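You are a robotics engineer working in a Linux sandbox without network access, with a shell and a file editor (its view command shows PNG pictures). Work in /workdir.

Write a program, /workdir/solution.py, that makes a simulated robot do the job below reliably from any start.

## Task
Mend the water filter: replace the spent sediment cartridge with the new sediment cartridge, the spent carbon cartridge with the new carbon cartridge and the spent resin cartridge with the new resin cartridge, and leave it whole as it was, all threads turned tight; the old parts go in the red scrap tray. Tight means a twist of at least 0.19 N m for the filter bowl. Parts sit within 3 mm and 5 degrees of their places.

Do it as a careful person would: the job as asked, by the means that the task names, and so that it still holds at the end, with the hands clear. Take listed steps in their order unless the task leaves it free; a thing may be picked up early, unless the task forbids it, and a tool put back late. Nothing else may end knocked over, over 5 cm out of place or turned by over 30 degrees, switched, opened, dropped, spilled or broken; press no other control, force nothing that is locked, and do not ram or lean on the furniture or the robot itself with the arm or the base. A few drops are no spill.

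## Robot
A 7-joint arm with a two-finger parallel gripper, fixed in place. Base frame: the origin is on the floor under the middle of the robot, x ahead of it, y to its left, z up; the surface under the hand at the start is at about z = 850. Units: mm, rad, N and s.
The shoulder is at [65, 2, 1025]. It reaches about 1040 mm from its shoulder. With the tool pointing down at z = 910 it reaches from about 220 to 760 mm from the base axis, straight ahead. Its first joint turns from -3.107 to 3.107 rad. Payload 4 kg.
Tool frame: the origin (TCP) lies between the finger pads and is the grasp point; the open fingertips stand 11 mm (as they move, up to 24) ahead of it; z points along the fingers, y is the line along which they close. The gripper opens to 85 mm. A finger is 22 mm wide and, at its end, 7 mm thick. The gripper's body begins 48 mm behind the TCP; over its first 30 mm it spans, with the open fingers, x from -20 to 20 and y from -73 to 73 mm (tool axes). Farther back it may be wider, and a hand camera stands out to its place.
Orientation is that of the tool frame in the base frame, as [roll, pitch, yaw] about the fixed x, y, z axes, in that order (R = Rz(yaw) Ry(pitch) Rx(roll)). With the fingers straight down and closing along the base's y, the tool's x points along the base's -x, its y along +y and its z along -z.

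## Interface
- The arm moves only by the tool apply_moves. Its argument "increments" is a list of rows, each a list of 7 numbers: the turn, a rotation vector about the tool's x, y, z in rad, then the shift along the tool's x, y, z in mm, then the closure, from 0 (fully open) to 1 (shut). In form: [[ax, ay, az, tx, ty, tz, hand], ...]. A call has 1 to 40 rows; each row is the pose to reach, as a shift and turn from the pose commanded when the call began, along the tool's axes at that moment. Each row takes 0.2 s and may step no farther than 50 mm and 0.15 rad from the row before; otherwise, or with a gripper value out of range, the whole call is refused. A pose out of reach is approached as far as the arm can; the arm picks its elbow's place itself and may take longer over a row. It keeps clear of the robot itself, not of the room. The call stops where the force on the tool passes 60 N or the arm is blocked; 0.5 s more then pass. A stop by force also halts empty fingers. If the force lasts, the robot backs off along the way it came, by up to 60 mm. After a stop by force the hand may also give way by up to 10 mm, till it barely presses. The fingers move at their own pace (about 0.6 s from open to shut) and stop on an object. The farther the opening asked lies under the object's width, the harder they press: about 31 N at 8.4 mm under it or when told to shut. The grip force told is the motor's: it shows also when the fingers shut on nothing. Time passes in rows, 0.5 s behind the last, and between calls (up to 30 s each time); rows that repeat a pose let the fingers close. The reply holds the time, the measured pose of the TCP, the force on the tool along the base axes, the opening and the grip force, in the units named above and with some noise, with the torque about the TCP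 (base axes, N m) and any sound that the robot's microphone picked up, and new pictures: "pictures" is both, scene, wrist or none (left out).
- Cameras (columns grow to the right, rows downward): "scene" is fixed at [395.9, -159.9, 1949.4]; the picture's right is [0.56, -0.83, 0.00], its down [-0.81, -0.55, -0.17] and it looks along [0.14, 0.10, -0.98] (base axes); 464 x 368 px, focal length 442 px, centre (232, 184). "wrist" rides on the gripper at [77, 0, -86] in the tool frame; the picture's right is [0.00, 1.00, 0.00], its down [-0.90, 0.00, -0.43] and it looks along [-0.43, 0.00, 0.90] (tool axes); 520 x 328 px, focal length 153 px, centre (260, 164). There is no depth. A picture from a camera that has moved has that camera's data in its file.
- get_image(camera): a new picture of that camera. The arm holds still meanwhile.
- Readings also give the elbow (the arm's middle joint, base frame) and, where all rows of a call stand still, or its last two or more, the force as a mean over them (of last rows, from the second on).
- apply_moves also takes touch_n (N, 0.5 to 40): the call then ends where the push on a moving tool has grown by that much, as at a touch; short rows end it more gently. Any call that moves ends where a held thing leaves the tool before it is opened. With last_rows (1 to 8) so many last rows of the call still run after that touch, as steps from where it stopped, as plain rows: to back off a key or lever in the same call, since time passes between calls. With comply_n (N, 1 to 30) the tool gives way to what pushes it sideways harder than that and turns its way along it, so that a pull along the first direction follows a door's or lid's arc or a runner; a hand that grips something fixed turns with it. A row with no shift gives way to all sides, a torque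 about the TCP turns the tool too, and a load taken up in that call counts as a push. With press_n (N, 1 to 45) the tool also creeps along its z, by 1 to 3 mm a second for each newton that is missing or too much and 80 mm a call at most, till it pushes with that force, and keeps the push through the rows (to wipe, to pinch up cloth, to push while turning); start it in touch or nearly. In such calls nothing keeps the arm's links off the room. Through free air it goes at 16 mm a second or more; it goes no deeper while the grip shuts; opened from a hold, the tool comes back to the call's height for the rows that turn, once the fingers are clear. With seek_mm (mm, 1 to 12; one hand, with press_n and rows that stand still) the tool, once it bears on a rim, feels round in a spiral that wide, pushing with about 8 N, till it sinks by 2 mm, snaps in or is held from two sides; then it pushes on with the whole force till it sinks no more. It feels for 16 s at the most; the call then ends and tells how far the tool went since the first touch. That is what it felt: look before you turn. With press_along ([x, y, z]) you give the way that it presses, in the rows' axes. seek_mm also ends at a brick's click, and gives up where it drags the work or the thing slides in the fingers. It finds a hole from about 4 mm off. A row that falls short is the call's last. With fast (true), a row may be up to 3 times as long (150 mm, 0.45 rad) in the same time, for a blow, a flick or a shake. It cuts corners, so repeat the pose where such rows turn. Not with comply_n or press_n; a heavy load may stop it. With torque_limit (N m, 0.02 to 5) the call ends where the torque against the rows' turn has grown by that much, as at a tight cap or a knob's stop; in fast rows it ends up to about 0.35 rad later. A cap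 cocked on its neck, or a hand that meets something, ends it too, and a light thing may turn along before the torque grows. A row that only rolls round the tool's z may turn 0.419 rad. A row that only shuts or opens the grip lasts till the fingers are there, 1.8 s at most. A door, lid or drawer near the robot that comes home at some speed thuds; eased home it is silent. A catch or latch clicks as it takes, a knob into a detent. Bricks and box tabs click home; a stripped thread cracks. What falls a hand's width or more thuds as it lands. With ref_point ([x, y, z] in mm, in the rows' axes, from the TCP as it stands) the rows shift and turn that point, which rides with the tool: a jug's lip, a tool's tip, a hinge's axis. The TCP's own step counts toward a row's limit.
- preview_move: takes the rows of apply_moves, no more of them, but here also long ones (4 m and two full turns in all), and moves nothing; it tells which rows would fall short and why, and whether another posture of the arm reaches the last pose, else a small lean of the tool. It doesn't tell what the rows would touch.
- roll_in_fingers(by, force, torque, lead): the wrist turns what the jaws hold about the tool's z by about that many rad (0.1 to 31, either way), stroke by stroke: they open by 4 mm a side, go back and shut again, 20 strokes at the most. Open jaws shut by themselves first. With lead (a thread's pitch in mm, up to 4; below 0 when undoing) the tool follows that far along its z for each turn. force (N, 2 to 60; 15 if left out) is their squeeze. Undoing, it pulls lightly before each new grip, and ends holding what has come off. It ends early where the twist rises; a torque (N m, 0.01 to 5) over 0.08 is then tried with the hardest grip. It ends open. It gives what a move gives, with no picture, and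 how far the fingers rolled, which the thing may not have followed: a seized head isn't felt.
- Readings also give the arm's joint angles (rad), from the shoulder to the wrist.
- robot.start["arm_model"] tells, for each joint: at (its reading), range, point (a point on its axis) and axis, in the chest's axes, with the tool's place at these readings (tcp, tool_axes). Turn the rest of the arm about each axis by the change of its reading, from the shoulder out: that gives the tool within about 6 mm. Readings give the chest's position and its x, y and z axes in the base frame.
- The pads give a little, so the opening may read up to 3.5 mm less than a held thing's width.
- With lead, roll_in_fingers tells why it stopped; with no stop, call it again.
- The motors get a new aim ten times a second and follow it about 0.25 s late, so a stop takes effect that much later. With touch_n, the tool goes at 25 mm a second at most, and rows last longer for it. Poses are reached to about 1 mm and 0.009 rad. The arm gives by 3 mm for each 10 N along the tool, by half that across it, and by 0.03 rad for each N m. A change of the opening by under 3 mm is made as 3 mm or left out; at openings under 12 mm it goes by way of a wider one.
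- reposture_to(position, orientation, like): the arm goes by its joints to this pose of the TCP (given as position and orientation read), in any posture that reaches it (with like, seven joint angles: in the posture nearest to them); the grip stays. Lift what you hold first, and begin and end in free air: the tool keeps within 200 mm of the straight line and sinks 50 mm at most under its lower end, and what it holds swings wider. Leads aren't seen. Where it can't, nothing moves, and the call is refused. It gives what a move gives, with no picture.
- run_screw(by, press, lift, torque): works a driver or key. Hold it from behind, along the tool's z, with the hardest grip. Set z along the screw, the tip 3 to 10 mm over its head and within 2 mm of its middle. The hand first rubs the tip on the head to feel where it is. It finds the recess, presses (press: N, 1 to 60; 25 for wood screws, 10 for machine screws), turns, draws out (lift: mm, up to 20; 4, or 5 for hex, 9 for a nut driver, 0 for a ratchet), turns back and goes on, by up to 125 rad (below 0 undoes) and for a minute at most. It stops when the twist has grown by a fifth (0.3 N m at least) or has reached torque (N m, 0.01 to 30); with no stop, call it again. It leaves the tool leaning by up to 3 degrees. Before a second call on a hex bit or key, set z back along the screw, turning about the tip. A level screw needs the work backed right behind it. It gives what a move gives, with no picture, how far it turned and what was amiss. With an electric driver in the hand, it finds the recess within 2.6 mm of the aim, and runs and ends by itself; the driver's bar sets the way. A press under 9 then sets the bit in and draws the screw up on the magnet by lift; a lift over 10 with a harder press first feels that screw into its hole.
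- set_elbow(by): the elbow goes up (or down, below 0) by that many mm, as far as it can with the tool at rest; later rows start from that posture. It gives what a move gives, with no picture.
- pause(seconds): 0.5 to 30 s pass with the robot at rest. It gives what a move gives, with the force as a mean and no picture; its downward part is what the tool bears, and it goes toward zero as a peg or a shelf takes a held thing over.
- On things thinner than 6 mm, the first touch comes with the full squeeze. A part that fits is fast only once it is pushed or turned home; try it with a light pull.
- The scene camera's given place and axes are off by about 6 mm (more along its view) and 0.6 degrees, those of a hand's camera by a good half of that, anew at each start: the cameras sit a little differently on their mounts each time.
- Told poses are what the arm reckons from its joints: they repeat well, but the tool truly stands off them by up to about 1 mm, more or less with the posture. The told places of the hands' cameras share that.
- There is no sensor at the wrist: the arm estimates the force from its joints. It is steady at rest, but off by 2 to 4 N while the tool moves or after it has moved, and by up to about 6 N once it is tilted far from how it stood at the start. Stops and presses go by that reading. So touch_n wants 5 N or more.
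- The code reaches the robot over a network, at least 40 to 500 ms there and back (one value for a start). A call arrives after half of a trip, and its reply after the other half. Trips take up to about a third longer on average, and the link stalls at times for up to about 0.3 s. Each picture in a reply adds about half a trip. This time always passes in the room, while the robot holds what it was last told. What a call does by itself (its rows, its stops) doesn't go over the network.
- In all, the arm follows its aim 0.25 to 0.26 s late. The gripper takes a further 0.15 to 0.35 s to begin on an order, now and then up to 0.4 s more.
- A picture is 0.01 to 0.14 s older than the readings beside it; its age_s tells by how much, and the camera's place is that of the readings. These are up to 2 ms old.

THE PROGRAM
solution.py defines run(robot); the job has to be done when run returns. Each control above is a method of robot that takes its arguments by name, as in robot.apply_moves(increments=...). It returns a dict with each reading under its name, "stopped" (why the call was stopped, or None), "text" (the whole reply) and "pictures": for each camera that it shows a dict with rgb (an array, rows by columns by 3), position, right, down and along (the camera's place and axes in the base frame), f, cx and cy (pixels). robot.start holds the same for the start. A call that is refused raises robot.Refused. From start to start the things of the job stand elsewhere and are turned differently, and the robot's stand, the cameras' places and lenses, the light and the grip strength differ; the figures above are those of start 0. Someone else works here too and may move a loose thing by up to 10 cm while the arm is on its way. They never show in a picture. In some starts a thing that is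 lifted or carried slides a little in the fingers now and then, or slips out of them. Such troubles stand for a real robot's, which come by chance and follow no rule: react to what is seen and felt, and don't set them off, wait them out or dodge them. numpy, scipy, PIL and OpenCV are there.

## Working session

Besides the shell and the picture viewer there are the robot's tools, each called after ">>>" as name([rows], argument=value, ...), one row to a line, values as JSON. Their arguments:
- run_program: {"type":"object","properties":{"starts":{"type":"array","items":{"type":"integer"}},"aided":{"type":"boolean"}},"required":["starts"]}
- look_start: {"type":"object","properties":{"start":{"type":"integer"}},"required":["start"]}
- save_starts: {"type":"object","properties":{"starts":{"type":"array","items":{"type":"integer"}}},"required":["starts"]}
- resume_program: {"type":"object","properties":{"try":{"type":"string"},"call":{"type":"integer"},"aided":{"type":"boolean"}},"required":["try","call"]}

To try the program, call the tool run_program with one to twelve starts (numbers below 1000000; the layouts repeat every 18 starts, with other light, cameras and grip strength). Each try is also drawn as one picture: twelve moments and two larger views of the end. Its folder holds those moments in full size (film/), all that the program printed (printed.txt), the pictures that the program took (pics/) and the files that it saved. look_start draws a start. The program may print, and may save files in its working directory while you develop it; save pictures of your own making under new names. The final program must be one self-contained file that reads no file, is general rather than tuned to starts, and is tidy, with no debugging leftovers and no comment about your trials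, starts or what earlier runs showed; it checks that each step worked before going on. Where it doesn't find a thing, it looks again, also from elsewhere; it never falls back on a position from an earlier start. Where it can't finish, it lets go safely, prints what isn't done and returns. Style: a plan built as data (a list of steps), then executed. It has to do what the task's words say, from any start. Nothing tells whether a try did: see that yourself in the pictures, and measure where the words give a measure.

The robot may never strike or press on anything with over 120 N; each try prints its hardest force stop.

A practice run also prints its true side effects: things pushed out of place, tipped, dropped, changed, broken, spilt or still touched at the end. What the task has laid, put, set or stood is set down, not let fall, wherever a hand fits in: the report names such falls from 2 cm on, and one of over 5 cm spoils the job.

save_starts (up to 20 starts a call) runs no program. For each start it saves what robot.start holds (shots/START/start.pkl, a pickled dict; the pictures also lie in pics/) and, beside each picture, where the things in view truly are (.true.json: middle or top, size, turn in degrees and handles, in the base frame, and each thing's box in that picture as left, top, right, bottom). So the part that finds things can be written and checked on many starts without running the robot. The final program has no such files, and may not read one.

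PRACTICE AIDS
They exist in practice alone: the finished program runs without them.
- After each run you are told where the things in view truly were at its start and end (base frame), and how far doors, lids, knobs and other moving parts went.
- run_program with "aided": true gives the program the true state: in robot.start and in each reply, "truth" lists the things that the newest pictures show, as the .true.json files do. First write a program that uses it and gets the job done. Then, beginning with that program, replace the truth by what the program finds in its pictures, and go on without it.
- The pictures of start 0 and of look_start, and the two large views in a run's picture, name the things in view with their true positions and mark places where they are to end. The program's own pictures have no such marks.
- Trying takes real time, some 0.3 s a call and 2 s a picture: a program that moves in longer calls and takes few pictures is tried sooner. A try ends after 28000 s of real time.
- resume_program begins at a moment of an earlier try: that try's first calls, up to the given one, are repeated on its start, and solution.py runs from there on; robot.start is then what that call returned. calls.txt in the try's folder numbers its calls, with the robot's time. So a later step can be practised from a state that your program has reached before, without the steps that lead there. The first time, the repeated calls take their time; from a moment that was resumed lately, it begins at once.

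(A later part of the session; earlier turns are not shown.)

```bash
cd /workdir && cat src/head0.py src/geom.py src/motion.py
```

```text
import pickle
from dataclasses import dataclass, field

import cv2
import numpy as np
from scipy.spatial.transform import Rotation

FULL_OPEN = 85.0
BENCH = 850.0
# ----------------------------------------------------------------------------
# Geometry
# ----------------------------------------------------------------------------

UP = np.array([0.0, 0.0, 1.0])


def wrap(angle):
    return (angle + np.pi) % (2 * np.pi) - np.pi


def norm(v):
    return np.linalg.norm(v, axis=-1)


def unit(v):
    return v / np.maximum(norm(v), 1e-9)[..., None]


def dot(a, b):
    return np.sum(a * b, axis=-1)


def turn(vector):
    return cv2.Rodrigues(np.asarray(vector, float))[0]


def rotvec(R):
    return Rotation.from_matrix(R).as_rotvec()


def point(xy, z):
    return np.array([xy[0], xy[1], z], float)


def direction(angle):
    """Level unit vectors."""
    return np.stack([np.cos(angle), np.sin(angle), np.zeros_like(angle, float)], axis=-1)


def bearing(v):
    return np.arctan2(v[1], v[0])


def lattice(x, y, z):
    return np.stack(np.meshgrid(x, y, z, indexing="ij"), axis=-1).reshape(-1, 3).astype(float)


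def orient(heading, lean=0.0):
    """Fingers down, camera on the side `heading`, fingers tipped that way by `lean`."""
    return turn(heading * UP) @ turn([0, -lean, 0]) @ np.diag([1.0, -1.0, -1.0])


@dataclass(frozen=True)
class Pose:
    p: np.ndarray
    R: np.ndarray = field(default_factory=lambda: np.eye(3))

    def __matmul__(self, other):
        return Pose(self.place(other.p), self.R @ other.R)

    def inverse(self):
        return Pose(-self.R.T @ self.p, self.R.T)

    def place(self, points):
        return np.asarray(points, float) @ self.R.T + self.p

    def shifted(self, by):
        return Pose(self.p + by, self.R)

    def at_height(self, z):
        return Pose(point(self.p, z), self.R)

    def turned(self, vector, pivot):
        return Pose(pivot + turn(vector) @ (self.p - pivot), turn(vector) @ self.R)

    @property
    def axis(self):
        return self.R[:, 2]

    @property
    def heading(self):
        return bearing(self.R[:, 0])
# ----------------------------------------------------------------------------
# The arm
# ----------------------------------------------------------------------------

TIPS = np.array([0.0, 0.0, 24.0])   # the fingertips, in tool axes
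SPARE = 14.0                        # stretch that the arm keeps in hand where it can


class Mishap(Exception):
    """Something went wrong; the step may be tried again."""


class Dropped(Mishap):
    """The held part has left the fingers."""


def split_turn(R):
    """An orientation as a heading, and a tilt from straight down that rides with the heading."""
    axis = np.cross(-UP, R[:, 2])
    tilt = unit(axis) * np.arctan2(norm(axis), -R[2, 2])
    heading = bearing(turn(-tilt) @ R[:, 0])
    return heading, turn(-heading * UP) @ tilt


class Arm:
    """Moves in base coordinates, on top of the robot's relative rows."""

    def __init__(self, robot):
        self.robot = robot
        model = robot.start["arm_model"]
        joints = np.array(model["point"])
        self.shoulder = np.array(robot.start["chest position"]) + point(joints[0], joints[1][2])
        self.upper = norm(joints[3] - joints[1])
        self.fore = norm(joints[5] - joints[3])
        self.hand_length = norm(np.array(model["tcp"]) - joints[5])
        self.bend_limit = model["range"][5][1] - 0.15
        self.closure = 0.0
        self.load_width = None
        self.note(robot.start)

    def note(self, reply):
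        """Takes in a reply and returns why the call was stopped."""
        self.reply = reply
        self.pose = Pose(np.array(reply["position"], float),
                         Rotation.from_euler("xyz", reply["orientation"]).as_matrix())
        self.joints = np.array(reply["joint angles"], float)
        self.opening = reply["opening"]
        self.load = -reply["contact_force"][2]
        stopped = reply["stopped"] or ""
        trace("arm", self)
        if self.load_width and ("left the tool" in stopped or self.opening < self.load_width - 8):
            self.load_width = None
            raise Dropped("it slipped out of the fingers")
        return stopped

    # What the arm can reach, with its elbow up

    def azimuth(self, p):
        return bearing(p - self.shoulder)

    def radius(self, p):
        return norm((p - self.shoulder)[..., :2])

    def around(self, azimuth, radius, z):
        return point(self.shoulder + radius * direction(azimuth), z)

    def wrist(self, hand):
        return hand.p - self.hand_length * hand.axis

    def spare(self, hand):
        return self.upper + self.fore - norm(self.wrist(hand) - self.shoulder)

    def wrist_angles(self, hand):
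        """The last three joints: the forearm's roll, the wrist's bend and the hand's spin."""
        span = self.wrist(hand) - self.shoulder
        length, along = norm(span), unit(span)
        run = min((length ** 2 + self.upper ** 2 - self.fore ** 2) / (2 * length), self.upper)
        elbow = run * along + np.sqrt(self.upper ** 2 - run ** 2) * unit(UP - along[2] * along)
        forearm, side = unit(span - elbow), unit(np.cross(UP, span))
        hinge = unit(np.cross(forearm, hand.axis))
        return (np.arctan2(hand.axis @ side, hand.axis @ np.cross(side, forearm)),
                np.arccos(np.clip(forearm @ hand.axis, -1, 1)),
                np.arctan2(hand.R[:, 0] @ hinge, hand.R[:, 0] @ np.cross(hand.axis, hinge)))

    def reaches(self, hand, spare=SPARE):
        if self.spare(hand) < spare or self.radius(self.wrist(hand)) < 270:
            return False
        roll, bend, spin = self.wrist_angles(hand)
        return abs(roll) < 1.6 and 0.35 < bend < self.bend_limit and abs(spin) < 2.75

    def within_reach(self, hand, about=TIPS, spare=SPARE, overbend=0.0):
        """The pose, tipped toward the shoulder about a point of the tool as little as it takes."""
        pivot = hand.place(about)
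        axis = direction(self.azimuth(pivot) - np.pi / 2)
        for tip in np.arange(0, 1.2, 0.01):
            tipped = hand.turned(axis * tip, pivot)
            if self.spare(tipped) >= spare and self.overbend(tipped) <= overbend:
                break
        return tipped

    def overbend(self, hand):
        return max(self.wrist_angles(hand)[1] - self.bend_limit, 0)

    # Paths

    def leg(self, start, end, about, step, spin=None):
        """Poses that take the tool's point `about` straight from one pose to another.

        Given the hand's present `spin`, they go round the shoulder instead, and the hand
        turns the way that its last joint allows.
        """
        if self.spare(end) < 2 or self.overbend(end) > 0.06:
            end = self.within_reach(end, about)
        a, b = start.place(about), end.place(about)
        (heading, tilt0), (heading1, tilt1) = split_turn(start.R), split_turn(end.R)
        swing, sweep = wrap(heading1 - heading), wrap(self.azimuth(b) - self.azimuth(a))
        if spin is not None:
            free = self.wrist_angles(end)[2] - spin + sweep
            swing = free + wrap(swing - free)
        spares = np.minimum([self.spare(start), self.spare(end)], SPARE) - 0.5
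        overbends = np.array([self.overbend(start), self.overbend(end)]) + 0.005

        def between(s):
            spot = a + s * (b - a)
            if spin is not None:
                radius = self.radius(a) + s * (self.radius(b) - self.radius(a))
                spot = self.around(self.azimuth(a) + s * sweep, radius, spot[2])
            R = turn((heading + s * swing) * UP) @ turn(tilt0 + s * (tilt1 - tilt0)) @ orient(0)
            return self.within_reach(Pose(spot - R @ about, R), about, spares @ [1 - s, s], overbends @ [1 - s, s])

        count = int(max(np.ceil(norm(b - a) / step), np.ceil(abs(swing) / 0.13), 1))
        while count < 300:
            poses = [start] + [between(s) for s in np.arange(1, count + 1) / count]
            if all(norm(p.p - q.p) < 44 and norm(rotvec(p.R.T @ q.R)) < 0.135 for p, q in zip(poses, poses[1:])):
                return poses[1:]
            count += 1 + count // 5
        raise Mishap("there is no smooth way there")

    def follow(self, poses, **options):
        while poses:
            rows = []
            for pose in poses[:40]:
                relative = self.pose.inverse() @ pose
                if norm(rotvec(relative.R)) > 2.0:
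                    break
                rows.append([float(v) for v in (*rotvec(relative.R), *relative.p, self.closure)])
            poses = poses[len(rows):]
            stopped = self.note(self.robot.apply_moves(increments=rows, **options))
            if stopped:
                return stopped
        return ""

    def glide(self, poses, about, tolerance=3.0):
        """Follows poses through free air, and corrects what is left of the way."""
        target = poses[-1]
        for _ in range(4):
            stopped = self.follow(poses + [target])
            if stopped:
                raise Mishap("the arm was " + stopped)
            miss = norm((target.place(about) - self.pose.place(about)) * [1, 1, 0.4])
            if miss < tolerance and norm(rotvec(target.R.T @ self.pose.R)) < 0.012 + 0.006 * tolerance:
                return
            poses = self.leg(self.pose, target, about, 20)
        if miss > 6:
            raise Mishap("the arm falls short of its aim")

    def move(self, target, about=TIPS, step=25.0, tolerance=3.0):
        self.glide(self.leg(self.pose, target, about, step), about, tolerance)

    def travel(self, target, about=TIPS, floor=BENCH + 180):
        """Up till the tool's point `about` is at `floor`, round the shoulder, and down."""
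        def raised(hand):
            return hand.shifted(max(floor - hand.place(about)[2], 0) * UP)

        step = 32.0 if self.load_width else 42.0
        poses = self.leg(self.pose, raised(self.pose), about, step)
        spin = self.joints[6] + wrap(self.wrist_angles(poses[-1])[2] - self.joints[6])
        poses += self.leg(poses[-1], raised(target), about, step, spin)
        self.glide(poses + self.leg(poses[-1], target, about, 25.0), about)

    def feel(self, target, about=TIPS, step=3.0):
        """Moves slowly toward a pose; returns whether something was touched on the way."""
        return bool(self.follow(self.leg(self.pose, target, about, step), touch_n=8))

    def press_down(self, force, by=np.zeros(3), **options):
        """Bears down with a force, standing still or sliding along."""
        poses = [self.pose.shifted(s * by) for s in np.linspace(0, 1, 4 + int(norm(by) / 3))]
        self.follow(poses, press_n=force, press_along=[float(v) for v in -self.pose.R[2]], **options)

    def twist(self, angle, pull=0.0):
        """Turns the hand about its own axis, pulling back along it with a light force."""
        poses = [self.pose @ Pose(np.zeros(3), turn(a * UP)) for a in np.linspace(0, angle, 8)[1:]]
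        return self.follow(poses, torque_limit=0.8, **({"press_n": pull, "press_along": [0, 0, -1]} if pull else {}))

    def set_opening(self, opening):
        """The fingers go to this opening during the next move."""
        self.load_width = None
        self.closure = float(np.clip(1 - opening / FULL_OPEN, 0, 1))

    def open_to(self, opening):
        self.set_opening(opening)
        self.follow([self.pose])

    def roll(self, **options):
        self.load_width = None
        stopped = self.note(self.robot.roll_in_fingers(**options))
        self.set_opening(self.opening)
        return stopped, abs(self.reply["fingers rolled"])

    def raise_elbow(self):
        if abs(self.joints[2]) > 0.45:
            self.note(self.robot.set_elbow(by=150))

    def settle_posture(self, hand):
        """Goes by the joints to the elbow-up posture, in which the hand can spin both ways."""
        like = [self.azimuth(hand.p), 0.4, 0.0, 1.1, 0.0, 1.6, self.wrist_angles(hand)[2]]
        self.note(self.robot.reposture_to(
            position=[float(v) for v in hand.p],
            orientation=[float(v) for v in Rotation.from_matrix(hand.R).as_euler("xyz")],
            like=[float(v) for v in like]))

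    def hand_blocks(self):
        return [self.pose.place(block) for block in finger_blocks(self.opening)]

    def arm_blocks(self):
        cube = lattice((-1, 1), (-1, 1), (-1, 1))
        joints = [point(self.shoulder, BENCH - 100), self.shoulder, np.array(self.reply["elbow"]),
                  self.wrist(self.pose), self.pose.place([0, 0, -110])]
        links = [np.vstack([a + 52 * cube, b + 52 * cube]) for a, b in zip(joints, joints[1:])]
        return links + [self.pose.place(CAMERA_BLOCK)] + self.hand_blocks()


CAMERA_BLOCK = lattice((40, 66, 92), (-45, -15, 15, 45), (-110, -74))


def finger_blocks(opening):
    """Convex blocks, in tool axes, that cover the fingers and the front of the gripper's body."""
    half = opening / 2
    tip = 25 - 13 * min(opening / FULL_OPEN, 1) ** 2.5
    blocks = [lattice((-19, 19), (-45, 45), (-75, -48))]
    for side in (-1, 1):
        knuckle = lattice((-16, 16), side * np.array([half - 3, half + 26]), (tip - 52, tip - 36))
        blocks.append(lattice((-12, 12), side * np.array([half - 0.5, half + 9]), (tip - 40, tip)))
        blocks.append(np.vstack([knuckle, lattice((-15, 15), side * np.array([half + 2, half + 12]), tip - 20)]))
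        blocks.append(np.vstack([knuckle, lattice((-22, 22), side * np.array([5, half + 36]), -75)]))
    return blocks


def hand_points(opening):
    """Points on the outside of the hand and wrist, in tool axes."""
    ring = 46 * direction(np.arange(8) * np.pi / 4)
    return np.vstack(finger_blocks(opening) + [CAMERA_BLOCK] + [ring - z * UP for z in range(90, 331, 40)])
```

```bash
cd /workdir && cat src/eyes.py src/parts.py src/goals.py
```

```text
# ----------------------------------------------------------------------------
# The cameras, and a map of what stands on the bench
# ----------------------------------------------------------------------------

CLASH = 1000.0


class Eyes:
    def __init__(self, robot, arm):
        self.robot, self.arm = robot, arm
        self.gain = {"scene": np.ones(3), "wrist": np.ones(3)}
        self.mount = {"scene": np.zeros(6), "wrist": np.zeros(6)}
        self.recent = []

    def look(self, camera="wrist"):
        reply = self.robot.get_image(camera=camera)
        picture = reply["pictures"][camera]
        gain = bench_gain(picture["rgb"])
        if gain is not None:
            self.gain[camera] = gain
        robot_blocks = self.arm.hand_blocks() if camera == "wrist" else self.arm.arm_blocks()
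        view = View(picture, self.gain[camera], self.mount[camera], robot_blocks)
        trace("view", view, camera, reply)
        return view

    def survey(self):
        """Pictures of both cameras, which are kept for the map."""
        views = [self.look("wrist"), self.look("scene")]
        self.recent = self.recent[-4:] + views
        return views


class Clutter:
    """How high things stand on the bench. Space is empty where the wood shows through it."""

    CELL = 6.0
    FINE = 3    # known things are drawn this many times finer

    def __init__(self, views, centre):
        steps = np.arange(-900, 901, self.CELL)
        self.cells = lattice(centre[0] + steps, centre[1] + steps, BENCH).reshape(len(steps), len(steps), 3)
        self.tops = np.zeros(self.cells.shape[:2], np.float32)
        self.known = np.zeros((self.FINE * len(steps),) * 2, np.float32)
        standing = np.ones(self.tops.shape, bool)
        for ground, heights in (("wood", range(0, 36, 12)), ("wood or red", range(36, 260, 12))):
            masks = [cv2.erode(cv2.medianBlur(view.colour(ground), 5), np.ones((5, 5))) for view in views]
            for height in heights:
                points = self.cells[standing] + height * UP
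                shown = [sample(mask, view.project(points)) for mask, view in zip(masks, views)]
                standing[standing] = np.max(shown, axis=0) < 0.5
                self.tops[standing] = height + 6
        self.bare = self.tops == 0
        for view in views[-2:]:
            doubt = (view.sees(self.cells) > 0.9) & (view.shows("wood", self.cells) < 0.15)
            self.bare &= cv2.medianBlur(doubt.astype(np.uint8), 3) == 0

    def add(self, things):
        """Puts in known things, and works out how much bare wood there is round each cell."""
        for shape, pose in things:
            self.known = np.maximum(self.known, self.heights_of(shape, pose, fine=self.FINE))
        free = self.bare & (self.known[::self.FINE, ::self.FINE] == 0)
        self.room = self.CELL * cv2.distanceTransform(free.astype(np.uint8), cv2.DIST_L2, 5)

    def heights_of(self, shape, pose, margin=0.0, fine=1):
        corners = pose.place(shape.hull(margin))
        heights = np.zeros(np.multiply(fine, self.tops.shape), np.float32)
        outline = cv2.convexHull(np.rint(fine * self.index(corners)).astype(np.int32))
        return cv2.fillConvexPoly(heights, outline, float(corners[:, 2].max() - BENCH))

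    def index(self, points):
        return (points - self.cells[0, 0])[..., 1::-1] / self.CELL

    def leave_out(self, shape, pose, margin):
        self.tops[self.heights_of(shape, pose, margin) > 0] = 0

    def intrusion(self, points):
        """How deep the points lie in what stands on the bench; a clash with a known thing counts far more."""
        index, heights = self.index(points), points[..., 2] - BENCH
        seen, known = sample(self.tops, index), sample(self.known, self.FINE * index)
        depth = np.clip(seen - heights, 0, 30) * (seen > 3) + 3 * np.clip(known - heights, 0, 30) * (known > 3)
        return depth.sum(axis=-1) + CLASH * (known > np.maximum(heights, 3)).any(axis=-1)
# ----------------------------------------------------------------------------
# The parts of the job
# ----------------------------------------------------------------------------

KINDS = ("sediment", "carbon", "resin")
CAP_COLOURS = {"sediment": "blue", "carbon": "green", "resin": "orange"}
NEW_COLOURS = {"sediment": "white", "carbon": "black", "resin": "yellow"}

PITCH = 82.0            # from one station of the filter to the next
SEAT = BENCH + 36       # height of the base's top, on which cartridges and bowls sit
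THREAD_RUN = 7.4        # how much higher a bowl sits before it is screwed down
THREAD_LEAD = 3.0
TIGHT = 0.5             # N m
STROKE = 3.0            # how far the hand turns a bowl with one grip

BOWL = Round(Section(101, 112.6, 7.5, "navy"), Section(9, 101, 25), Section(0, 9, 27, "navy", 0.7))
FALLEN_BOWL = Round(Section(101, 112.6, 7.5, "navy", 0.3), Section(16, 101, 24, "grey"), Section(0, 16, 28, "navy"))
BAR = Block(208, 34, 16, "orange", (-PITCH, 0, PITCH), 8.5)
BAR_SEAT = SEAT + 101
TRAY = Block(208, 128, 30, "red")
TRAY_FLOOR = BENCH + 4
TRAY_WALLS = ([(Block(208, 6, 30, "red"), Pose(np.array([0, y, 0]))) for y in (-62, 62)]
              + [(Block(6, 128, 30, "red"), Pose(np.array([x, 0, 0]))) for x in (-102, 102)])
FILTER_BASE = [Block(272, 96, SEAT - BENCH, "white"), Block(300, 24, SEAT - BENCH, "white")]


def cartridge(cap, body):
    return Round(Section(84, 92, 18.5, cap), Section(8, 84, 18, body, 0.8, sharp=False), Section(0, 8, 18.5, cap, 0.5))


def upright(p, heading=0.0):
    return Pose(np.asarray(p, float), turn(heading * UP))


def lying(shape, spot, heading):
    """A round part on its side over a spot, with its foot toward `heading`."""
    R = turn(heading * UP) @ turn([0, -np.pi / 2, 0])
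    return Pose(spot + shape.radius * UP - shape.height / 2 * R[:, 2], R)


def spun(pose, y):
    """A round part's pose, spun about its own axis so that its y axis comes nearest to `y`."""
    x = unit(np.cross(y, pose.axis))
    return Pose(pose.p, np.column_stack([x, np.cross(pose.axis, x), pose.axis]))


def squared(pose, hand, y):
    """A gripped part's pose, turned about the grip so that its y axis lies along `y`, as the pads force it."""
    height = (hand.p - pose.p) @ pose.axis
    x = unit(np.cross(y, pose.axis))
    R = np.column_stack([x, y, np.cross(x, y)])
    return Pose(pose.place(height * UP) - height * R[:, 2], R)


def stands(pose):
    return pose.axis[2] > 0.95


def level(pose):
    return pose.axis[2] > 0.995


def resting(shape, R):
    """A shape in this orientation, with its middle over the origin and its lowest point on the bench."""
    pose = Pose(-shape.height / 2 * R[:, 2], R)
    return pose.shifted((BENCH - pose.place(shape.hull())[:, 2].min()) * UP)


@dataclass(eq=False)
class Part:
    """A loose part. `pose` is where it was last seen; `misses` are look-alikes that were ruled out."""
    name: str
    shape: object
    width: float
    grip_height: float
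    pose: Pose = None
    screwed: bool = False
    cramped: bool = False       # whether the fingers met something beside it
    misses: list = field(default_factory=list)

    @property
    def round(self):
        return isinstance(self.shape, Round)

    @property
    def is_cartridge(self):
        return self.round and self.shape is not BOWL

    @property
    def middle(self):
        return middle_of(self.shape, self.pose)

    @property
    def top(self):
        return self.pose.place(self.shape.hull())[:, 2].max()

    @property
    def lengthwise(self):
        """The heading along which it lies."""
        return bearing(self.pose.axis if self.round and not stands(self.pose) else self.pose.R[:, 0])

    def looks(self, pose):
        """The shape that it shows in this pose."""
        return FALLEN_BOWL if self.shape is BOWL and not stands(pose) else self.shape

    def lies(self, fallen):
        """The ways in which it may lie, over the origin, in groups that look alike."""
        def tilted(tilts):
            return [resting(self.shape, turn(heading * UP) @ turn(tilt))
                    for tilt in tilts for heading in np.arange(40) * np.pi / 20]

        if not self.round:
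            return [[upright(z * UP, a) for z in (BENCH, BAR_SEAT, BAR_SEAT + 12) for a in np.arange(45) * np.pi / 45],
                    tilted([(0, 0.2, 0), (0, 0.6, 0), (1.0, 0, 0), (np.pi / 2, 0, 0)])]
        if not fallen:
            return [[upright((BENCH + 2) * UP)]]
        sides = tilted([(0, -np.pi / 2 + slope, 0) for slope in (0, -0.4, 0.4)])
        return [[upright(z * UP) for z in (BENCH + 2, SEAT + 4)],
                sides + [lie.shifted((SEAT - BENCH) * UP) for lie in sides[:40]]]

    def fit(self, pose, views, studied=True):
        if not level(pose):
            spread = [5, 5, 0.5, 0, 0, 0.08] if studied else [5, 5, 4, 0.12, 0.12, 0.12]
        else:
            spread = [4, 4, 3, 0, 0, 0] if self.round else [4, 4, 5, 0.01, 0.02, 0.05]
        return fit(self.looks(pose), pose, views, spread)

    def holds(self, pose):
        """Ways to hold it when it lies at `pose`, as (its pose in the tool frame, how awkward that is)."""
        if not self.round:
            leans = (0, 0.2, -0.2, 0.4, -0.4) if abs(pose.R[2, 1]) < 0.5 else ()
            return [(Pose(self.grip_height * UP, orient(side, lean)).inverse(), 150 * abs(lean))
                    for lean in leans for side in (0, np.pi)]
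        if stands(pose):
            return [(Pose(self.grip_height * UP, orient(0, lean)).inverse(), 60 * lean)
                    for lean in (0, 0.15, 0.3, 0.45, 0.6, 0.75)]
        if pose.axis[2] < -0.8:
            return [(Pose(14 * UP, orient(0, lean)).inverse(), 0) for lean in (2.3, -2.3)]
        grips = [(lean, along) for lean in (-0.7, -0.85, -1.0, 0.85, 1.05) for along in (78, 66)]
        grips += [(lean, along) for lean in (-1.3, 1.3, -np.pi / 2, np.pi / 2) for along in (32, 50, 72)]
        return [(Pose(np.array([-np.sign(lean) * raised, 0, along]), orient(0, lean)).inverse(), 2 * raised)
                for lean, along in grips for raised in (np.clip(BENCH + 28 - pose.place(along * UP)[2], 0, 13), 13)]

    def spins(self, pose, hold, azimuth, twists):
        """The poses of the part, all alike to look at, from which the hand may pick its heading."""
        if not self.round:
            return [pose]
        if abs(pose.axis[2]) > 0.8:
            sides = [direction(azimuth + twist) for twist in twists]
        else:
            sides = [turn(roll * pose.axis) @ UP * -np.sign(hold.R[2, 0]) for roll in (0, -0.15, 0.15, -0.3, 0.3)]
        return [spun(pose, np.cross(pose.axis, side)) for side in sides]
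# ----------------------------------------------------------------------------
# Where parts are put
#
# places() offers poses as (pose, cost); review() checks one in a picture taken from above it
# and returns it corrected, or None; holds() tells whether the part is there.
# ----------------------------------------------------------------------------

ANY_TWIST = np.arange(-2.4, 2.5, 0.4)


class Goal:
    twists = ANY_TWIST      # the hand's headings that will do, from straight away from the shoulder
    fitted = False          # whether the part has to be threaded onto something
    guided = 13.0           # from this far above its place, the part has to come straight down

    def __init__(self, job):
        self.job = job

    def lookout(self, part, place):
        """Where the part is held while its place is looked at."""
        return place


class OnBench(Goal):
    """Anywhere on bare wood, standing."""

    def spots(self, clutter, room):
        """Well separated places near the filter, the roomiest first."""
        cells = clutter.cells
        distance = norm((cells - self.job.filter.p)[..., :2])
        radius = self.job.arm.radius(cells)
        cost = 0.08 * distance + np.maximum(75 - room, 0) + 0.3 * np.maximum(380 - radius, 0)
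        cost[(room < 8) | (distance > 320) | (radius < 310) | (radius > 650)] = np.inf
        for _ in range(8):
            best = np.unravel_index(cost.argmin(), cost.shape)
            if np.isfinite(cost[best]):
                yield cells[best], cost[best]
                cost[norm(cells - cells[best]) < 40] = np.inf

    def places(self, part, clutter):
        if part.round:
            return [(upright(p), cost) for p, cost in self.spots(clutter, clutter.room - part.shape.radius)]
        # The bar goes where it leaves the best spot to the bowls.
        kept = [p for p, _ in self.spots(clutter, clutter.room - BOWL.radius)][:1]
        free = np.minimum.reduce([clutter.room] + [np.maximum(norm(clutter.cells - p) - 50, 0) for p in kept])
        places = []
        for swing in np.arange(-1.2, 1.3, 0.3):
            heading = self.job.filter.heading + swing
            room = np.min([sample(free.astype(np.float32), clutter.index(clutter.cells + x * direction(heading)))
                           + 0.2 * abs(x) for x in np.linspace(-100, 100, 7)], axis=0) - 32
            places += [(upright(p, heading), cost + 5 * abs(swing)) for p, cost in self.spots(clutter, room)]
        return sorted(places, key=lambda place: place[1])[:16]

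    def review(self, part, place, view):
        footprint = place.place(part.shape.hull()) * [1, 1, 0] + BENCH * UP
        middle = footprint.mean(axis=0)
        points = np.vstack([middle + share * (footprint - middle) for share in (0.2, 0.4, 0.6, 0.8, 1.0)])
        seen = view.sees(points).sum()
        return place if seen - view.shows("wood", points).sum() < 0.3 * seen + 2 else None

    def holds(self, part):
        return stands(part.pose) and part.pose.p[2] < BENCH + 9


class LaidOnBench(OnBench):
    """On its side on bare wood, turned so that it can be taken again and stood up."""

    def places(self, part, clutter):
        places = [(lying(part.shape, p, self.job.arm.azimuth(p) + twist), cost)
                  for p, cost in self.spots(clutter, clutter.room - part.shape.height / 2)
                  for twist in np.arange(-1.8, 1.9, 0.6)]
        return [(pose, cost + self.job.cost_to_stand_up(part, pose, clutter)) for pose, cost in places]


class InTray(Goal):
    """In the red scrap tray: standing, or lying if it has fallen over."""

    def places(self, part, clutter):
        tray, shape = self.job.tray.at_height(TRAY_FLOOR), part.shape
        axis = lattice(0, 0, np.linspace(0, shape.height, 5))
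        taken = [p.pose.place(axis) for p in self.job.parts if p is not part and p.pose and self.holds(p)]
        if stands(part.pose):
            poses = [upright(tray.place(offset)) for offset in lattice((-66, 0, 66), (-22, 0, 22), 0)]
        else:
            poses = [lying(shape, tray.place([x, 0, 0]), tray.heading + side)
                     for x in (-56, -28, 0, 28, 56) for side in (-np.pi / 2, np.pi / 2)]
        places = []
        for pose in poses:
            middle = middle_of(shape, pose)
            gap = min([norm((pose.place(axis)[:, None] - other)[..., :2]).min() for other in taken] + [60])
            aside = abs(tray.inverse().place(middle)[0])
            if gap > 44:
                places.append((pose, 2 * (60 - gap) + 0.1 * self.job.arm.radius(middle) - 0.5 * aside))
        return places

    def review(self, part, place, view):
        before = self.job.tray
        if not self.job.find_tray([view]):
            self.job.find_tray([self.job.eyes.look("scene")])
        return place if norm(self.job.tray.p - before.p) < 6 else None

    def holds(self, part):
        middle = self.job.tray.inverse().place(part.middle)
        return bool((abs(middle[:2]) < TRAY.half - 12).all()) and middle[2] < 58


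class OnFilter(Goal):
    """At a station of the filter (the middle one, for the bar), with the part's foot at `height`."""
    twists, fitted = (0.0,), True

    def __init__(self, job, offset, height, guided, push):
        self.job, self.offset, self.height = job, offset, height
        self.guided = guided
        self.push = push    # the force that presses the part home

    def pose(self):
        return (self.job.filter @ Pose(np.array([self.offset, 0, 0]))).at_height(self.height)

    def places(self, part, clutter):
        return [(self.pose(), 0)]

    def lookout(self, part, place):
        middle = self.job.filter.p
        back = -direction(self.job.arm.azimuth(middle))
        if not part.round:
            back = place.R[:, 1] * np.sign(place.R[:, 1] @ back)
        return Pose(middle + (90 if part.round else 65) * back, place.R)

    def review(self, part, place, view):
        before = self.pose()
        self.job.find_filter_again([view])
        after = self.pose()
        if norm(after.p - before.p) > 25:
            return None
        return place.turned(wrap(after.heading - before.heading) * UP, place.p).shifted(after.p - place.p)

    def holds(self, part):
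        off = self.pose().inverse() @ part.pose
        askew = 0 if part.round else abs(np.sin(off.heading))
        return stands(part.pose) and norm(off.p[:2]) < 2.5 and -THREAD_RUN < off.p[2] < 4 and askew < 0.04
```

```bash
cd /workdir && cat src/view.py src/shapes.py src/drop.py src/trace.py
```

```text
# ----------------------------------------------------------------------------
# Pictures
# ----------------------------------------------------------------------------

WOOD_RGB = np.array([200.0, 160.0, 105.0], np.float32)


def ramp(x, zero, one):
    return np.clip((x - zero) / (one - zero), 0, 1)


def band(x, a, b, c, d):
    return np.minimum(ramp(x, a, b), ramp(x, d, c))


# How surely a pixel has a colour, from hue (degrees), saturation and value.
COLOURS = {
    "wood": lambda h, s, v: band(h, 25, 28, 41, 45) * band(s, 0.29, 0.35, 0.68, 0.76) * ramp(v, 0.25, 0.35),
    "orange": lambda h, s, v: (band(h, 11, 15, 27, 32) * ramp(v, 0.2, 0.35)
                               * ramp(s + ramp(h, 29, 23) * 0.3, 0.6, 0.72)),
    "red": lambda h, s, v: band(h, -15, -5, 12, 16) * ramp(s, 0.4, 0.55) * ramp(v, 0.15, 0.3),
    "green": lambda h, s, v: band(h, 75, 92, 140, 165) * ramp(s, 0.22, 0.38) * ramp(v, 0.08, 0.15),
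    "blue": lambda h, s, v: (band(h, 203, 211, 240, 260) * ramp(v, 0.04, 0.1)
                             * ramp(s + ramp(v, 0.55, 0.75) * 0.32, 0.45, 0.58)),
    "navy": lambda h, s, v: band(h, 200, 212, 250, 275) * ramp(s, 0.2, 0.4) * ramp(v, 0.03, 0.08),
    "white": lambda h, s, v: ramp(s, 0.45, 0.33) * ramp(v, 0.3, 0.42),
    "grey": lambda h, s, v: ramp(s, 0.38, 0.26) * ramp(v, 0.12, 0.22),
    "dim": lambda h, s, v: ramp(v, 0.55, 0.4),
    "black": lambda h, s, v: ramp(v, 0.26, 0.14),
    "yellow": lambda h, s, v: band(h, 28, 34, 55, 65) * ramp(s, 0.62, 0.75) * ramp(v, 0.12, 0.22),
    "brown": lambda h, s, v: ramp(v, 0.55, 0.42) * np.maximum(band(h, 0, 10, 60, 90), ramp(v, 0.2, 0.1)),
}


def to_hsv(rgb):
    h, s, v = cv2.split(cv2.cvtColor(rgb / 255, cv2.COLOR_RGB2HSV))
    return (h + 30) % 360 - 30, s, v


def bench_gain(rgb):
    """Channel gains that give the bench's wood its usual colour."""
    pixels = rgb[::2, ::2].reshape(-1, 3).astype(np.float32)
    r, g, b = pixels.T
    wood = (r > 1.08 * g) & (r < 1.55 * g) & (g > 1.25 * b) & (g < 2.2 * b) & (r > 70)
    if wood.sum() < 500:
        return None
    return WOOD_RGB / np.median(pixels[wood], axis=0)


def sample(image, uv):
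    """Bilinear values at pixel positions of any shape; zero outside the picture."""
    flat = uv.reshape(-1, 2).clip(-9, 9999).astype(np.float32)
    pad = 1000 - len(flat) % 1000
    grid = np.vstack([flat, np.zeros((pad, 2), np.float32)]).reshape(-1, 1000, 2)
    values = cv2.remap(image, grid, None, cv2.INTER_LINEAR)
    return values.reshape(-1, *image.shape[2:])[:len(flat)].reshape(*uv.shape[:-1], *image.shape[2:])


class View:
    """A colour-balanced picture with its camera. `clear` marks what the robot does not cover."""

    def __init__(self, picture, gain, mount, robot_blocks):
        self.rgb = picture["rgb"].astype(np.float32) * gain.astype(np.float32)
        u, _, vt = np.linalg.svd(np.array([picture[k] for k in ("right", "down", "along")], float))
        self.told = Pose(np.array(picture["position"], float), (u @ vt).T)
        self.f = picture["f"]
        self.centre = np.array([picture["cx"], picture["cy"]]) - 0.5
        self.hsv = to_hsv(cv2.GaussianBlur(self.rgb, (0, 0), 0.6))
        self.maps = {}
        self.clear = np.ones(self.rgb.shape[:2], np.float32)
        self.clear[[0, 1, -2, -1]] = self.clear[:, [0, 1, -2, -1]] = 0
        self.remount(mount)
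        self.cover(robot_blocks)

    def remount(self, mount):
        """Shifts and turns the camera from its told place, along its own axes."""
        self.camera = self.told @ Pose(mount[:3], turn(mount[3:]))

    def cover(self, blocks):
        for corners in blocks:
            outline = np.rint(self.project(corners).clip(-3000, 3000)).astype(np.int32)
            cv2.fillConvexPoly(self.clear, cv2.convexHull(outline), 0.0)
        self.maps = {}

    def project(self, points):
        local = (points - self.camera.p) @ self.camera.R
        return self.centre + self.f * local[..., :2] / np.maximum(local[..., 2:], 1e-3)

    def colour(self, name):
        if name not in self.maps:
            either = np.max([COLOURS[one](*self.hsv) for one in name.split(" or ")], axis=0)
            self.maps[name] = (either * self.clear).astype(np.float32)
        return self.maps[name]

    def shows(self, name, points):
        return sample(self.colour(name), self.project(points))

    def sees(self, points):
        return sample(self.clear, self.project(points))

    def edges(self, uv, outward, colour, reach):
        """How far along `outward` the border of a patch of `colour` lies; NaN where there is none."""
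        steps = np.arange(-reach - 2, reach + 2.01, 0.5)
        line = uv[:, None] + steps[:, None] * outward[:, None]
        along = outward[:, None, ::-1] * [1, -1]
        rgb = sum(sample(self.rgb, line + k * along) for k in (-0.8, 0, 0.8)) / 3
        inside, clear = sample(self.colour(colour), line), sample(self.clear, line)
        slope = norm(rgb[:, 4:-2] - rgb[:, 2:-4])
        merit = (slope[:, 1:-1] * np.maximum(inside[:, :-8], inside[:, 1:-7]) * (1 - 0.6 * inside[:, 8:])
                 * np.minimum(clear[:, :-8], clear[:, 8:]) * np.exp(-0.5 * (steps[4:-4] / reach) ** 2))
        merit *= (slope[:, 1:-1] >= slope[:, :-2]) & (slope[:, 1:-1] >= slope[:, 2:])
        best, rows = merit.argmax(axis=1), np.arange(len(uv))
        before, peak, after = (slope[rows, best + k] for k in range(3))
        offset = steps[4 + best] + 0.25 * (after - before) / np.maximum(2 * peak - before - after, 1e-3)
        return np.where(merit[rows, best] > 5, offset, np.nan)
# ----------------------------------------------------------------------------
# Shapes: what the parts look like. A shape's origin is the middle of its foot.
#
# telltales() gives spots that show a colour from wherever they are looked down on.
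# probes() tells, for many places at once, where a colour should (or should not) show.
# outline() tells where its borders lie: points, their tangents, and points just inside.
# ----------------------------------------------------------------------------

@dataclass(frozen=True)
class Probe:
    points: np.ndarray
    colour: str
    wanted: bool
    weight: float = 1.0
    shares: np.ndarray = 1.0


@dataclass(frozen=True)
class Section:
    low: float
    high: float
    radius: float
    colour: str = None
    weight: float = 1.0
    sharp: bool = True      # whether its outline shows well


class Round:
    """A stack of cylinders, from the top down."""

    def __init__(self, *sections):
        self.sections = sections
        self.height = sections[0].high
        self.radius = max(s.radius for s in sections)

    def telltales(self, R):
        axis = R[:, 2]
        s = self.sections[0 if axis[2] > 0.95 else -1]
        return [(s.colour, axis * (s.low + s.high) / 2 + (s.radius - 3) * (UP - axis[2] * axis))]

    def probes(self, places, R, view):
        axis = R[:, 2]
        for s in self.sections:
            if s.colour is None:
                continue
            half = (s.high - s.low) / 2
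            middle = (places + axis * (s.low + half))[:, None]
            pixel = norm(view.camera.p - middle) / view.f
            sight = unit(view.camera.p - middle)
            cos = dot(sight, axis)
            sin = np.sqrt(1.000001 - cos ** 2)
            across = unit(np.cross(axis, sight))
            facing = np.cross(across, axis)
            end = (s.high == self.height) - (s.low == 0)
            angles = np.linspace(-0.9, 0.9, 5)[:, None]
            side = middle + s.radius * (np.cos(angles) * facing + np.sin(angles) * across)
            aslant = np.maximum(sin - self.radius / (pixel * view.f), 0)
            side_area = 4 * s.radius * half * aslant
            if not end:
                points = np.concatenate([side + k * half * axis for k in (-0.6, 0, 0.6)], axis=1)
                yield Probe(points, s.colour, True, s.weight * ramp(2 * half * aslant / pixel, 1, 8)[:, 0])
                continue
            angles = np.arange(8)[:, None] * np.pi / 4
            face = middle + end * half * axis + 0.7 * s.radius * (np.cos(angles) * facing + np.sin(angles) * across)
            face_area = np.pi * s.radius ** 2 * np.maximum(end * cos, 0) * s.radius / self.radius
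            shares = np.concatenate([side_area.repeat(5, 1) / 5, face_area.repeat(8, 1) / 8], axis=1)
            weight = s.weight * ramp((side_area + face_area) / (2 * s.radius * pixel), 0.3, 3)[:, 0]
            yield Probe(np.concatenate([side, face], axis=1), s.colour, True, weight, shares)
            margin = 4 + 1.5 * pixel
            tall = (half * sin + s.radius * abs(cos) + margin)[..., None] * np.cross(sight, across)
            wide = (s.radius + margin)[..., None] * across
            yield Probe(middle + 1.08 * (np.cos(angles) * wide + np.sin(angles) * tall), s.colour, False, weight)

    def outline(self, eye):
        out = direction(np.arange(64) * np.pi / 32)
        for s in self.sections:
            if s.colour is None or not s.sharp:
                continue
            points, tangents = [], []
            for z, sign in ((s.low, -1), (s.high, 1)):
                rim = s.radius * out + z * UP
                border = (sign * (eye[2] - z) > 0) != (dot(eye - rim, out) > 0)
                border &= np.arange(64) % (1 if s.radius > 12 else 2) == 0
                points.append(rim[border])
                tangents.append(np.cross(UP, out[border]))
            if norm(eye[:2]) > 2 * s.radius:
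                sides = direction(bearing(eye) + np.arccos(s.radius / norm(eye[:2])) * np.array([-1, 1]))
                for z in np.arange(s.low + 2, s.high - 1, 2):
                    points.append(s.radius * sides + z * UP)
                    tangents.append([UP, UP])
            points, tangents = np.vstack(points), np.vstack(tangents)
            shown = ~self.hides(points, eye, s)
            colour = s.colour + " or dim" if s.low == 0 and eye[2] > self.height else s.colour
            yield colour, points[shown], tangents[shown], (s.low + s.high) / 2 * UP

    def hides(self, points, eye, but=None):
        rays = points[:, None] + unit(eye - points)[:, None] * np.arange(4, 140, 4)[:, None]
        hidden = np.zeros(len(points), bool)
        for s in self.sections:
            if s is not but:
                hidden |= ((norm(rays[..., :2]) < s.radius) & (rays[..., 2] > s.low) & (rays[..., 2] < s.high)).any(1)
        return hidden

    def hull(self, margin=0.0):
        out = direction(np.arange(16) * np.pi / 8)
        return np.vstack([(s.radius + margin) * out + z * UP
                          for s in self.sections for z in (s.low - margin, s.high + margin)])


class Block:
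    """A box of one colour, with holes through it along its middle line."""

    def __init__(self, length, width, height, colour, holes=(), hole_radius=0.0):
        self.half = np.array([length, width]) / 2
        self.height, self.colour = height, colour
        self.holes = lattice(holes, 0, height)
        self.hole_radius = hole_radius
        self.radius = width / 2

    def telltales(self, R):
        return [(self.colour, R @ [x * self.half[0], 0, self.height]) for x in (-0.4, 0.4)]

    def probes(self, places, R, view):
        middle = (places + R[:, 2] * self.height / 2)[:, None]
        sight = unit(view.camera.p - middle)
        across = unit(np.cross(sight, R[:, 0]))
        a, b = self.half[0], abs(across @ R[:, 1:]) @ [self.half[1], self.height / 2]
        gap = 7 + 2 * np.median(norm(view.camera.p - places)) / view.f

        def spread(lengths, widths, beyond=0):
            x, y, _ = lattice(lengths, widths, 0).T[..., None]
            return middle + x * R[:, 0] + (y * b[..., None] + np.sign(y) * beyond) * across

        yield Probe(spread(np.linspace(6 - a, a - 6, 13), (-0.7, 0.7)), self.colour, True)
        yield Probe(spread(np.linspace(-a, a, 9), (-1, 1), gap), self.colour, False)
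        yield Probe(spread((-a - gap - 2, a + gap + 2), (-0.5, 0, 0.5)), self.colour, False, 0.7)
        if len(self.holes):
            facing = ramp(sight[:, 0] @ R[:, 2], 0.3, 0.6)
            yield Probe(places[:, None] + self.holes @ R.T, self.colour, False, 0.5 * facing)

    def outline(self, eye):
        middle = self.height / 2 * UP
        half = point(self.half, self.height / 2)
        axes, sight = np.eye(3), eye - middle
        for along, first, second in ((0, 1, 2), (1, 0, 2), (2, 0, 1)):
            steps = np.arange(3 - half[along], half[along] - 2, 4)[:, None] * axes[along]
            for u, v, _ in lattice((-1, 1), (-1, 1), 0):
                border = (u * sight[first] > half[first]) != (v * sight[second] > half[second])
                if border and abs(unit(sight)[along]) < 0.8:
                    points = middle + steps + half * (u * axes[first] + v * axes[second])
                    yield self.colour, points, np.tile(axes[along], (len(points), 1)), middle + steps
        out = direction(np.arange(20) * np.pi / 10)
        for hole in self.holes if unit(sight)[2] > 0.3 else ():
            yield self.colour, hole + self.hole_radius * out, np.cross(UP, out), hole + 2 * self.hole_radius * out

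    def hull(self, margin=0.0):
        a, b = self.half + margin
        return lattice((-a, a), (-b, b), (-margin, self.height + margin))


class Row:
    """Round parts that stand in a row along x."""

    def __init__(self, shape, offsets):
        self.shape = shape
        self.offsets = lattice(offsets, 0, 0)
        self.height = shape.height

    def telltales(self, R):
        return [(colour, spot + R @ offset) for colour, spot in self.shape.telltales(R) for offset in self.offsets]

    def probes(self, places, R, view):
        each = [self.shape.probes(places + R @ offset, R, view) for offset in self.offsets]
        for alike in zip(*each):
            shares = [np.broadcast_to(p.shares, p.points.shape[:2]) for p in alike]
            yield Probe(np.concatenate([p.points for p in alike], axis=1), alike[0].colour, alike[0].wanted,
                        np.mean([p.weight for p in alike], axis=0), np.concatenate(shares, axis=1))

    def outline(self, eye):
        for k, offset in enumerate(self.offsets):
            for colour, points, tangents, inner in self.shape.outline(eye - offset):
                shown = np.ones(len(points), bool)
                for other in np.delete(self.offsets, k, axis=0):
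                    shown &= ~self.shape.hides(points + offset - other, eye - other)
                yield colour, points[shown] + offset, tangents[shown], inner + offset


# ----------------------------------------------------------------------------
# Finding a shape roughly, and fitting it exactly
# ----------------------------------------------------------------------------

def match(shape, places, R, view):
    """How well (0 to 1) a view agrees with the shape at each of the places."""
    score = None
    for probe in shape.probes(places, R, view):
        uv = view.project(probe.points)
        shares = np.broadcast_to(probe.shares, uv.shape[:2])
        shares = shares / np.maximum(shares.sum(1, keepdims=True), 1e-9)
        seen = dot(sample(view.clear, uv), shares)
        shown = dot(sample(view.colour(probe.colour), uv), shares)
        if score is None:
            score = ramp(seen, 0.1, 0.6)
        wrong = (seen - shown if probe.wanted else shown) + 0.25 * (1 - seen) ** 2
        score = score * (1 - probe.weight * wrong / (seen + (1 - seen) ** 2))
    return score


def search(shape, lies, views, centre, span, step=4.0, least=0.2):
    """Likely poses within `span` of `centre`, best first, as (score, pose).

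    `lies` lists the ways that the shape may lie, as poses of it over the origin.
    """
    offsets = np.arange(-span, span + 1, step)
    grid = lattice(centre[0] + offsets, centre[1] + offsets, 0)
    found = []
    for view in views:
        for lie in lies:
            places = grid + lie.p
            for colour, spot in shape.telltales(lie.R):
                places = places[view.shows(colour, places + spot) > 0.2]
            if len(places):
                scores = match(shape, places, lie.R, view)
                best = [k for k in np.argsort(-scores)[:60] if scores[k] > least]
                found += [(scores[k], Pose(places[k], lie.R)) for k in best]
    distinct = []
    for score, pose in sorted(found, key=lambda f: -f[0]):
        if all(norm(middle_of(shape, pose) - middle_of(shape, other)) > 30 for _, other in distinct):
            distinct.append((score, pose))
    return distinct


def middle_of(shape, pose):
    return pose.place(shape.height / 2 * UP)


def border_marks(shape, pose, view, reach):
    """Points of the shape's outline, with the pixels and directions of the edges found for them."""
    marks, expected = [], 0
    for colour, points, tangents, inner in shape.outline(pose.inverse().place(view.camera.p)):
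        uv = view.project(pose.place(points))
        outward = unit(view.project(pose.place(points + 0.1 * tangents)) - uv)[:, ::-1] * [1, -1]
        outward *= np.sign(dot(outward, uv - view.project(pose.place(inner))))[:, None]
        shown = sample(view.clear, uv + 2 * outward) * sample(view.clear, uv - 2 * outward) > 0.9
        if shown.any():
            expected += shown.sum()
            edge = uv[shown] + outward[shown] * view.edges(uv[shown], outward[shown], colour, reach)[:, None]
            marks.append(np.hstack([points[shown], edge, outward[shown]])[np.isfinite(edge[:, 0])])
    return np.vstack(marks + [np.zeros((0, 7))]), expected


@dataclass(frozen=True)
class Fit:
    pose: Pose
    support: float
    count: int
    mount: np.ndarray


def fit(shape, pose, views, spread, axes=np.eye(3), pivot=None, mount_spread=None, reaches=(5, 3, 2, 1.5, 1.5)):
    """Moves the pose till the shape's outline lies on the edges in the views.

    `spread` is how far it may be off: three shifts and three turns (about `pivot`) along `axes`.
    With `mount_spread`, the camera's place on its mount is fitted as well.
    """
    pivot = middle_of(shape, pose) if pivot is None else pivot
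    scale = np.concatenate([spread, [0.3], np.zeros(6) if mount_spread is None else mount_spread])
    free = np.flatnonzero(scale)
    x = np.zeros(13)

    def posed(x):
        if mount_spread is not None:
            for view in views:
                view.remount(x[7:])
        return pose.turned(axes @ x[3:6], pivot).shifted(axes @ x[:3])

    def misses(x):
        now = posed(x)
        return np.concatenate([dot(view.project(now.place(m[:, :3])) - m[:, 3:5], m[:, 5:]) + x[6]
                               for view, m in zip(views, marks)])

    for reach in reaches:
        marks, expected = zip(*(border_marks(shape, posed(x), view, reach) for view in views))
        for softness in (reach / 2, reach / 3, reach / 4):
            miss = misses(x)
            slopes = np.array([(misses(x + 1e-3 * scale[k] * np.eye(13)[k]) - miss) / 1e-3 for k in free])
            weighted = slopes / (1 + (miss / softness) ** 2)
            x[free] -= scale[free] * np.linalg.solve(weighted @ slopes.T + np.eye(len(free)),
                                                     weighted @ miss + x[free] / scale[free])
    count = int((abs(misses(x)) < 0.7).sum())
    return Fit(posed(x), count / max(sum(expected), 1), count, x[7:])
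_D={}
_put=Workshop.put
def _put2(self,goal):
    key=(self.held.name.split()[0] if 'cartridge' in self.held.name else self.held.name.split()[1],goal.fitted)
    if key not in _D['done']:
        _D['done'].add(key)
        if _D['rng'].random()<_P_DROP[key[0]]: _D['armed']=key
    return _put(self,goal)
Workshop.put=_put2
_P_DROP={'bar':0.45,'bowl':0.7,'spent':0.8,'new':0.8}
_follow=Arm.follow
def _follow2(self,poses,**o):
    if _D.get('armed') and len(poses)>3:
        key=_D.pop('armed'); w=self.load_width
        n=int(min(_D['rng'].integers(5,11),len(poses)))
        rows=[]
        for k,pose in enumerate(poses[:n]):
            rel=self.pose.inverse()@pose
            rows.append([float(v) for v in (*rotvec(rel.R),*rel.p,1.0 if k<n-3 else 1-(w+6)/85)])
        self.load_width=None
        self.note(self.robot.apply_moves(increments=rows)); self.note(self.robot.pause(seconds=1.0))
        self.set_opening(w+6)
        raise Dropped('TEST DROP %s'%(key,))
    return _follow(self,poses,**o)
Arm.follow=_follow2
_plan=build_plan
def build_plan():
    p=_plan(); k=int(_D['rng'].integers(3))
    return p[:5]+p[5+5*k:9+5*k]+([] if _SHORT else p[9+5*k:10+5*k]+p[-2:])
_SHORT=False
_run0=_run
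def _run(robot):
    _D['rng']=np.random.default_rng(int(abs(robot.start['position'][0]*1000+robot.start['joint angles'][0]*1e6))+_SEED); _D['done']=set()
    _run0(robot)
_SEED=1
_LOG=open('log.txt','w'); _T={}; _N=[0]
def _f(v,n=1): return '['+' '.join('%.*f'%(n,x) for x in np.ravel(v))+']'
def _P(p): return 'None' if p is None else _f(p.p)+(' h%.1f'%np.degrees(p.heading) if p.axis[2]>.9999 else ' ax'+_f(p.axis,3))
def _err(name,shape,pose):
    name='filter bowl' if 'bowl' in name else name
    ts=[t for t in _T.get('truth',[]) if t['name']==name and 'centre' in t]
    if not ts: return ''
    m=pose.place(shape.height/2*UP); t=min(ts,key=lambda t:norm(m-t['centre']))
    return ' ERR'+_f(m-t['centre'])+' tilt%s'%t['tilt']
def trace(what,*a):
    w=lambda *s: (print('%6.1f'%_T.get('clock',0),what,*s,file=_LOG),_LOG.flush())
    if what=='arm':
        arm=a[0]; r=arm.reply; _T['clock']=r['clock']
        if r is _T.get('last'): return
        _T['last']=r; _N[0]+=1
        heard=[l for l in r['text'].split('\n') if 'heard' in l or 'sound' in l or 'since the first' in l or 'short' in l]
        if not r.get('pictures'): w('#%d'%(_N[0]-1),_f(arm.pose.p),'z'+_f(arm.pose.axis,2),'o%.1f'%arm.opening,'F'+_f(r['contact_force'],0),'M%.2f'%r['moment'][2],'q'+_f(arm.joints,2),(r['stopped'] or '')[:110],r.get('fingers rolled',''),*[h[:200] for h in heard])
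    elif what=='view':
        if a[2].get('truth'):
            _T['truth']=a[2]['truth']; was=_T.setdefault('was',{})
            for t in a[2]['truth']:
                if 'centre' not in t or t['name']=='filter bowl': continue
                c=np.array(t['centre']); o=was.get(t['name'])
                if t['name']==_T.get('held'): was.pop(t['name'],0); continue
                if o is not None and norm(c-o)>(4 if 'cartridge' in t['name'] or 'filter' in t['name'] or 'bar' in t['name'] else 1.5): w('MOVED',t['name'],_f(o,0),_f(c-o,0),t.get('tilt')); o=None
                if o is None: was[t['name']]=c
        _N[0]+=1; _T['pic']=_T.get('pic',0)+1; w('#%d'%(_N[0]-1),a[1],'pic',_T['pic'])
    elif what=='step': w('=====',a[1].title,'@%d'%(_N[0]-1)); _save(*a)
    elif what=='hold':
        j,b,e=a; _T['held']=j.held.name; _T.get('was',{}).pop(j.held.name,0); w(j.held.name,'%.2f %d'%(b.support,b.count),'chg',_f(j.held.pose.p-e.p),'hold',_P(j.hold),_err(j.held.name,j.held.shape,j.held.pose))
    elif what=='filter': w('%.2f %d'%(a[1].support,a[1].count),_P(a[1].pose),'chg',_f(a[1].pose.p-a[0].filter.p),[_f(a[1].pose.p[:2]-t['centre'][:2]) for t in _T.get('truth',[]) if t['name']=='water filter base'])
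    elif what=='tray': w(a[0] and '%.2f %d %s'%(a[0].support,a[0].count,_P(a[0].pose)))
    elif what=='mishap': w(a[0]); _T['held']=None
    elif what=='measure': _T['held']=None; w(a[1].name,'%.2f %d'%(a[2].support,a[2].count),_P(a[2].pose),_err(a[1].name,a[1].shape,a[2].pose))
    elif what=='sightings': w(a[1].name,*['| %.2f/%.2f %s%s'%(m,f.support,_f(middle_of(a[1].shape,f.pose),0),'' if f.pose.axis[2]>.995 else _f(f.pose.axis,1)) for m,f in sorted(a[2],key=lambda r:-r[0])[:3]],'TRUE',[(t['centre'],t['tilt']) for t in _T.get('truth',[]) if t['name']==a[1].name or (t['name']=='filter bowl' and 'bowl' in a[1].name and t['centre'][2]<940)])
    elif what=='grasp': w(a[1].name,'%.0f'%a[2][0],_P(a[2][1]),None if a[2][1] is None else _f(a[0].arm.wrist_angles(a[2][1]),2))
    elif what=='place': w(a[1].name,_P(a[2]),type(a[3]).__name__)
    elif what=='lower': w(a[1].name,_f(a[1].pose.p-a[2].p),a[3])
    elif what=='calibrate': w('%.2f %d'%(a[1].support,a[1].count),_P(a[1].pose),'MOUNT',_f(a[1].mount,4),_err('steady bar',BAR,a[1].pose))
    else: w(*a)

_run=run
def run(robot):
    import traceback
    try: _run(robot)
    except Exception:
        print(traceback.format_exc()[-700:].replace('~','').replace('^',''))

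import io as _io
class _Pk(pickle.Pickler):
    def persistent_id(self,o):
        if isinstance(o,type) and globals().get(o.__name__) is o and o.__module__==Pose.__module__: return o.__name__
        if o is _T.get('robot'): return 'ROBOT'
        if o is BOWL: return 'BOWL'
        if o is BAR: return 'BAR'
class _Up(pickle.Unpickler):
    def persistent_load(self,n): return _T['robot'] if n=='ROBOT' else globals()[n]
def _save(job,step):
    _T['robot']=job.arm.robot
    rec,rep=job.eyes.recent,job.arm.reply; job.eyes.recent=[]; job.arm.reply=None
    with open('state_%d.pkl'%(_N[0]-1),'wb') as f: _Pk(f).dump((job,step.title,_T.get('truth')))
    job.eyes.recent,job.arm.reply=rec,rep
```

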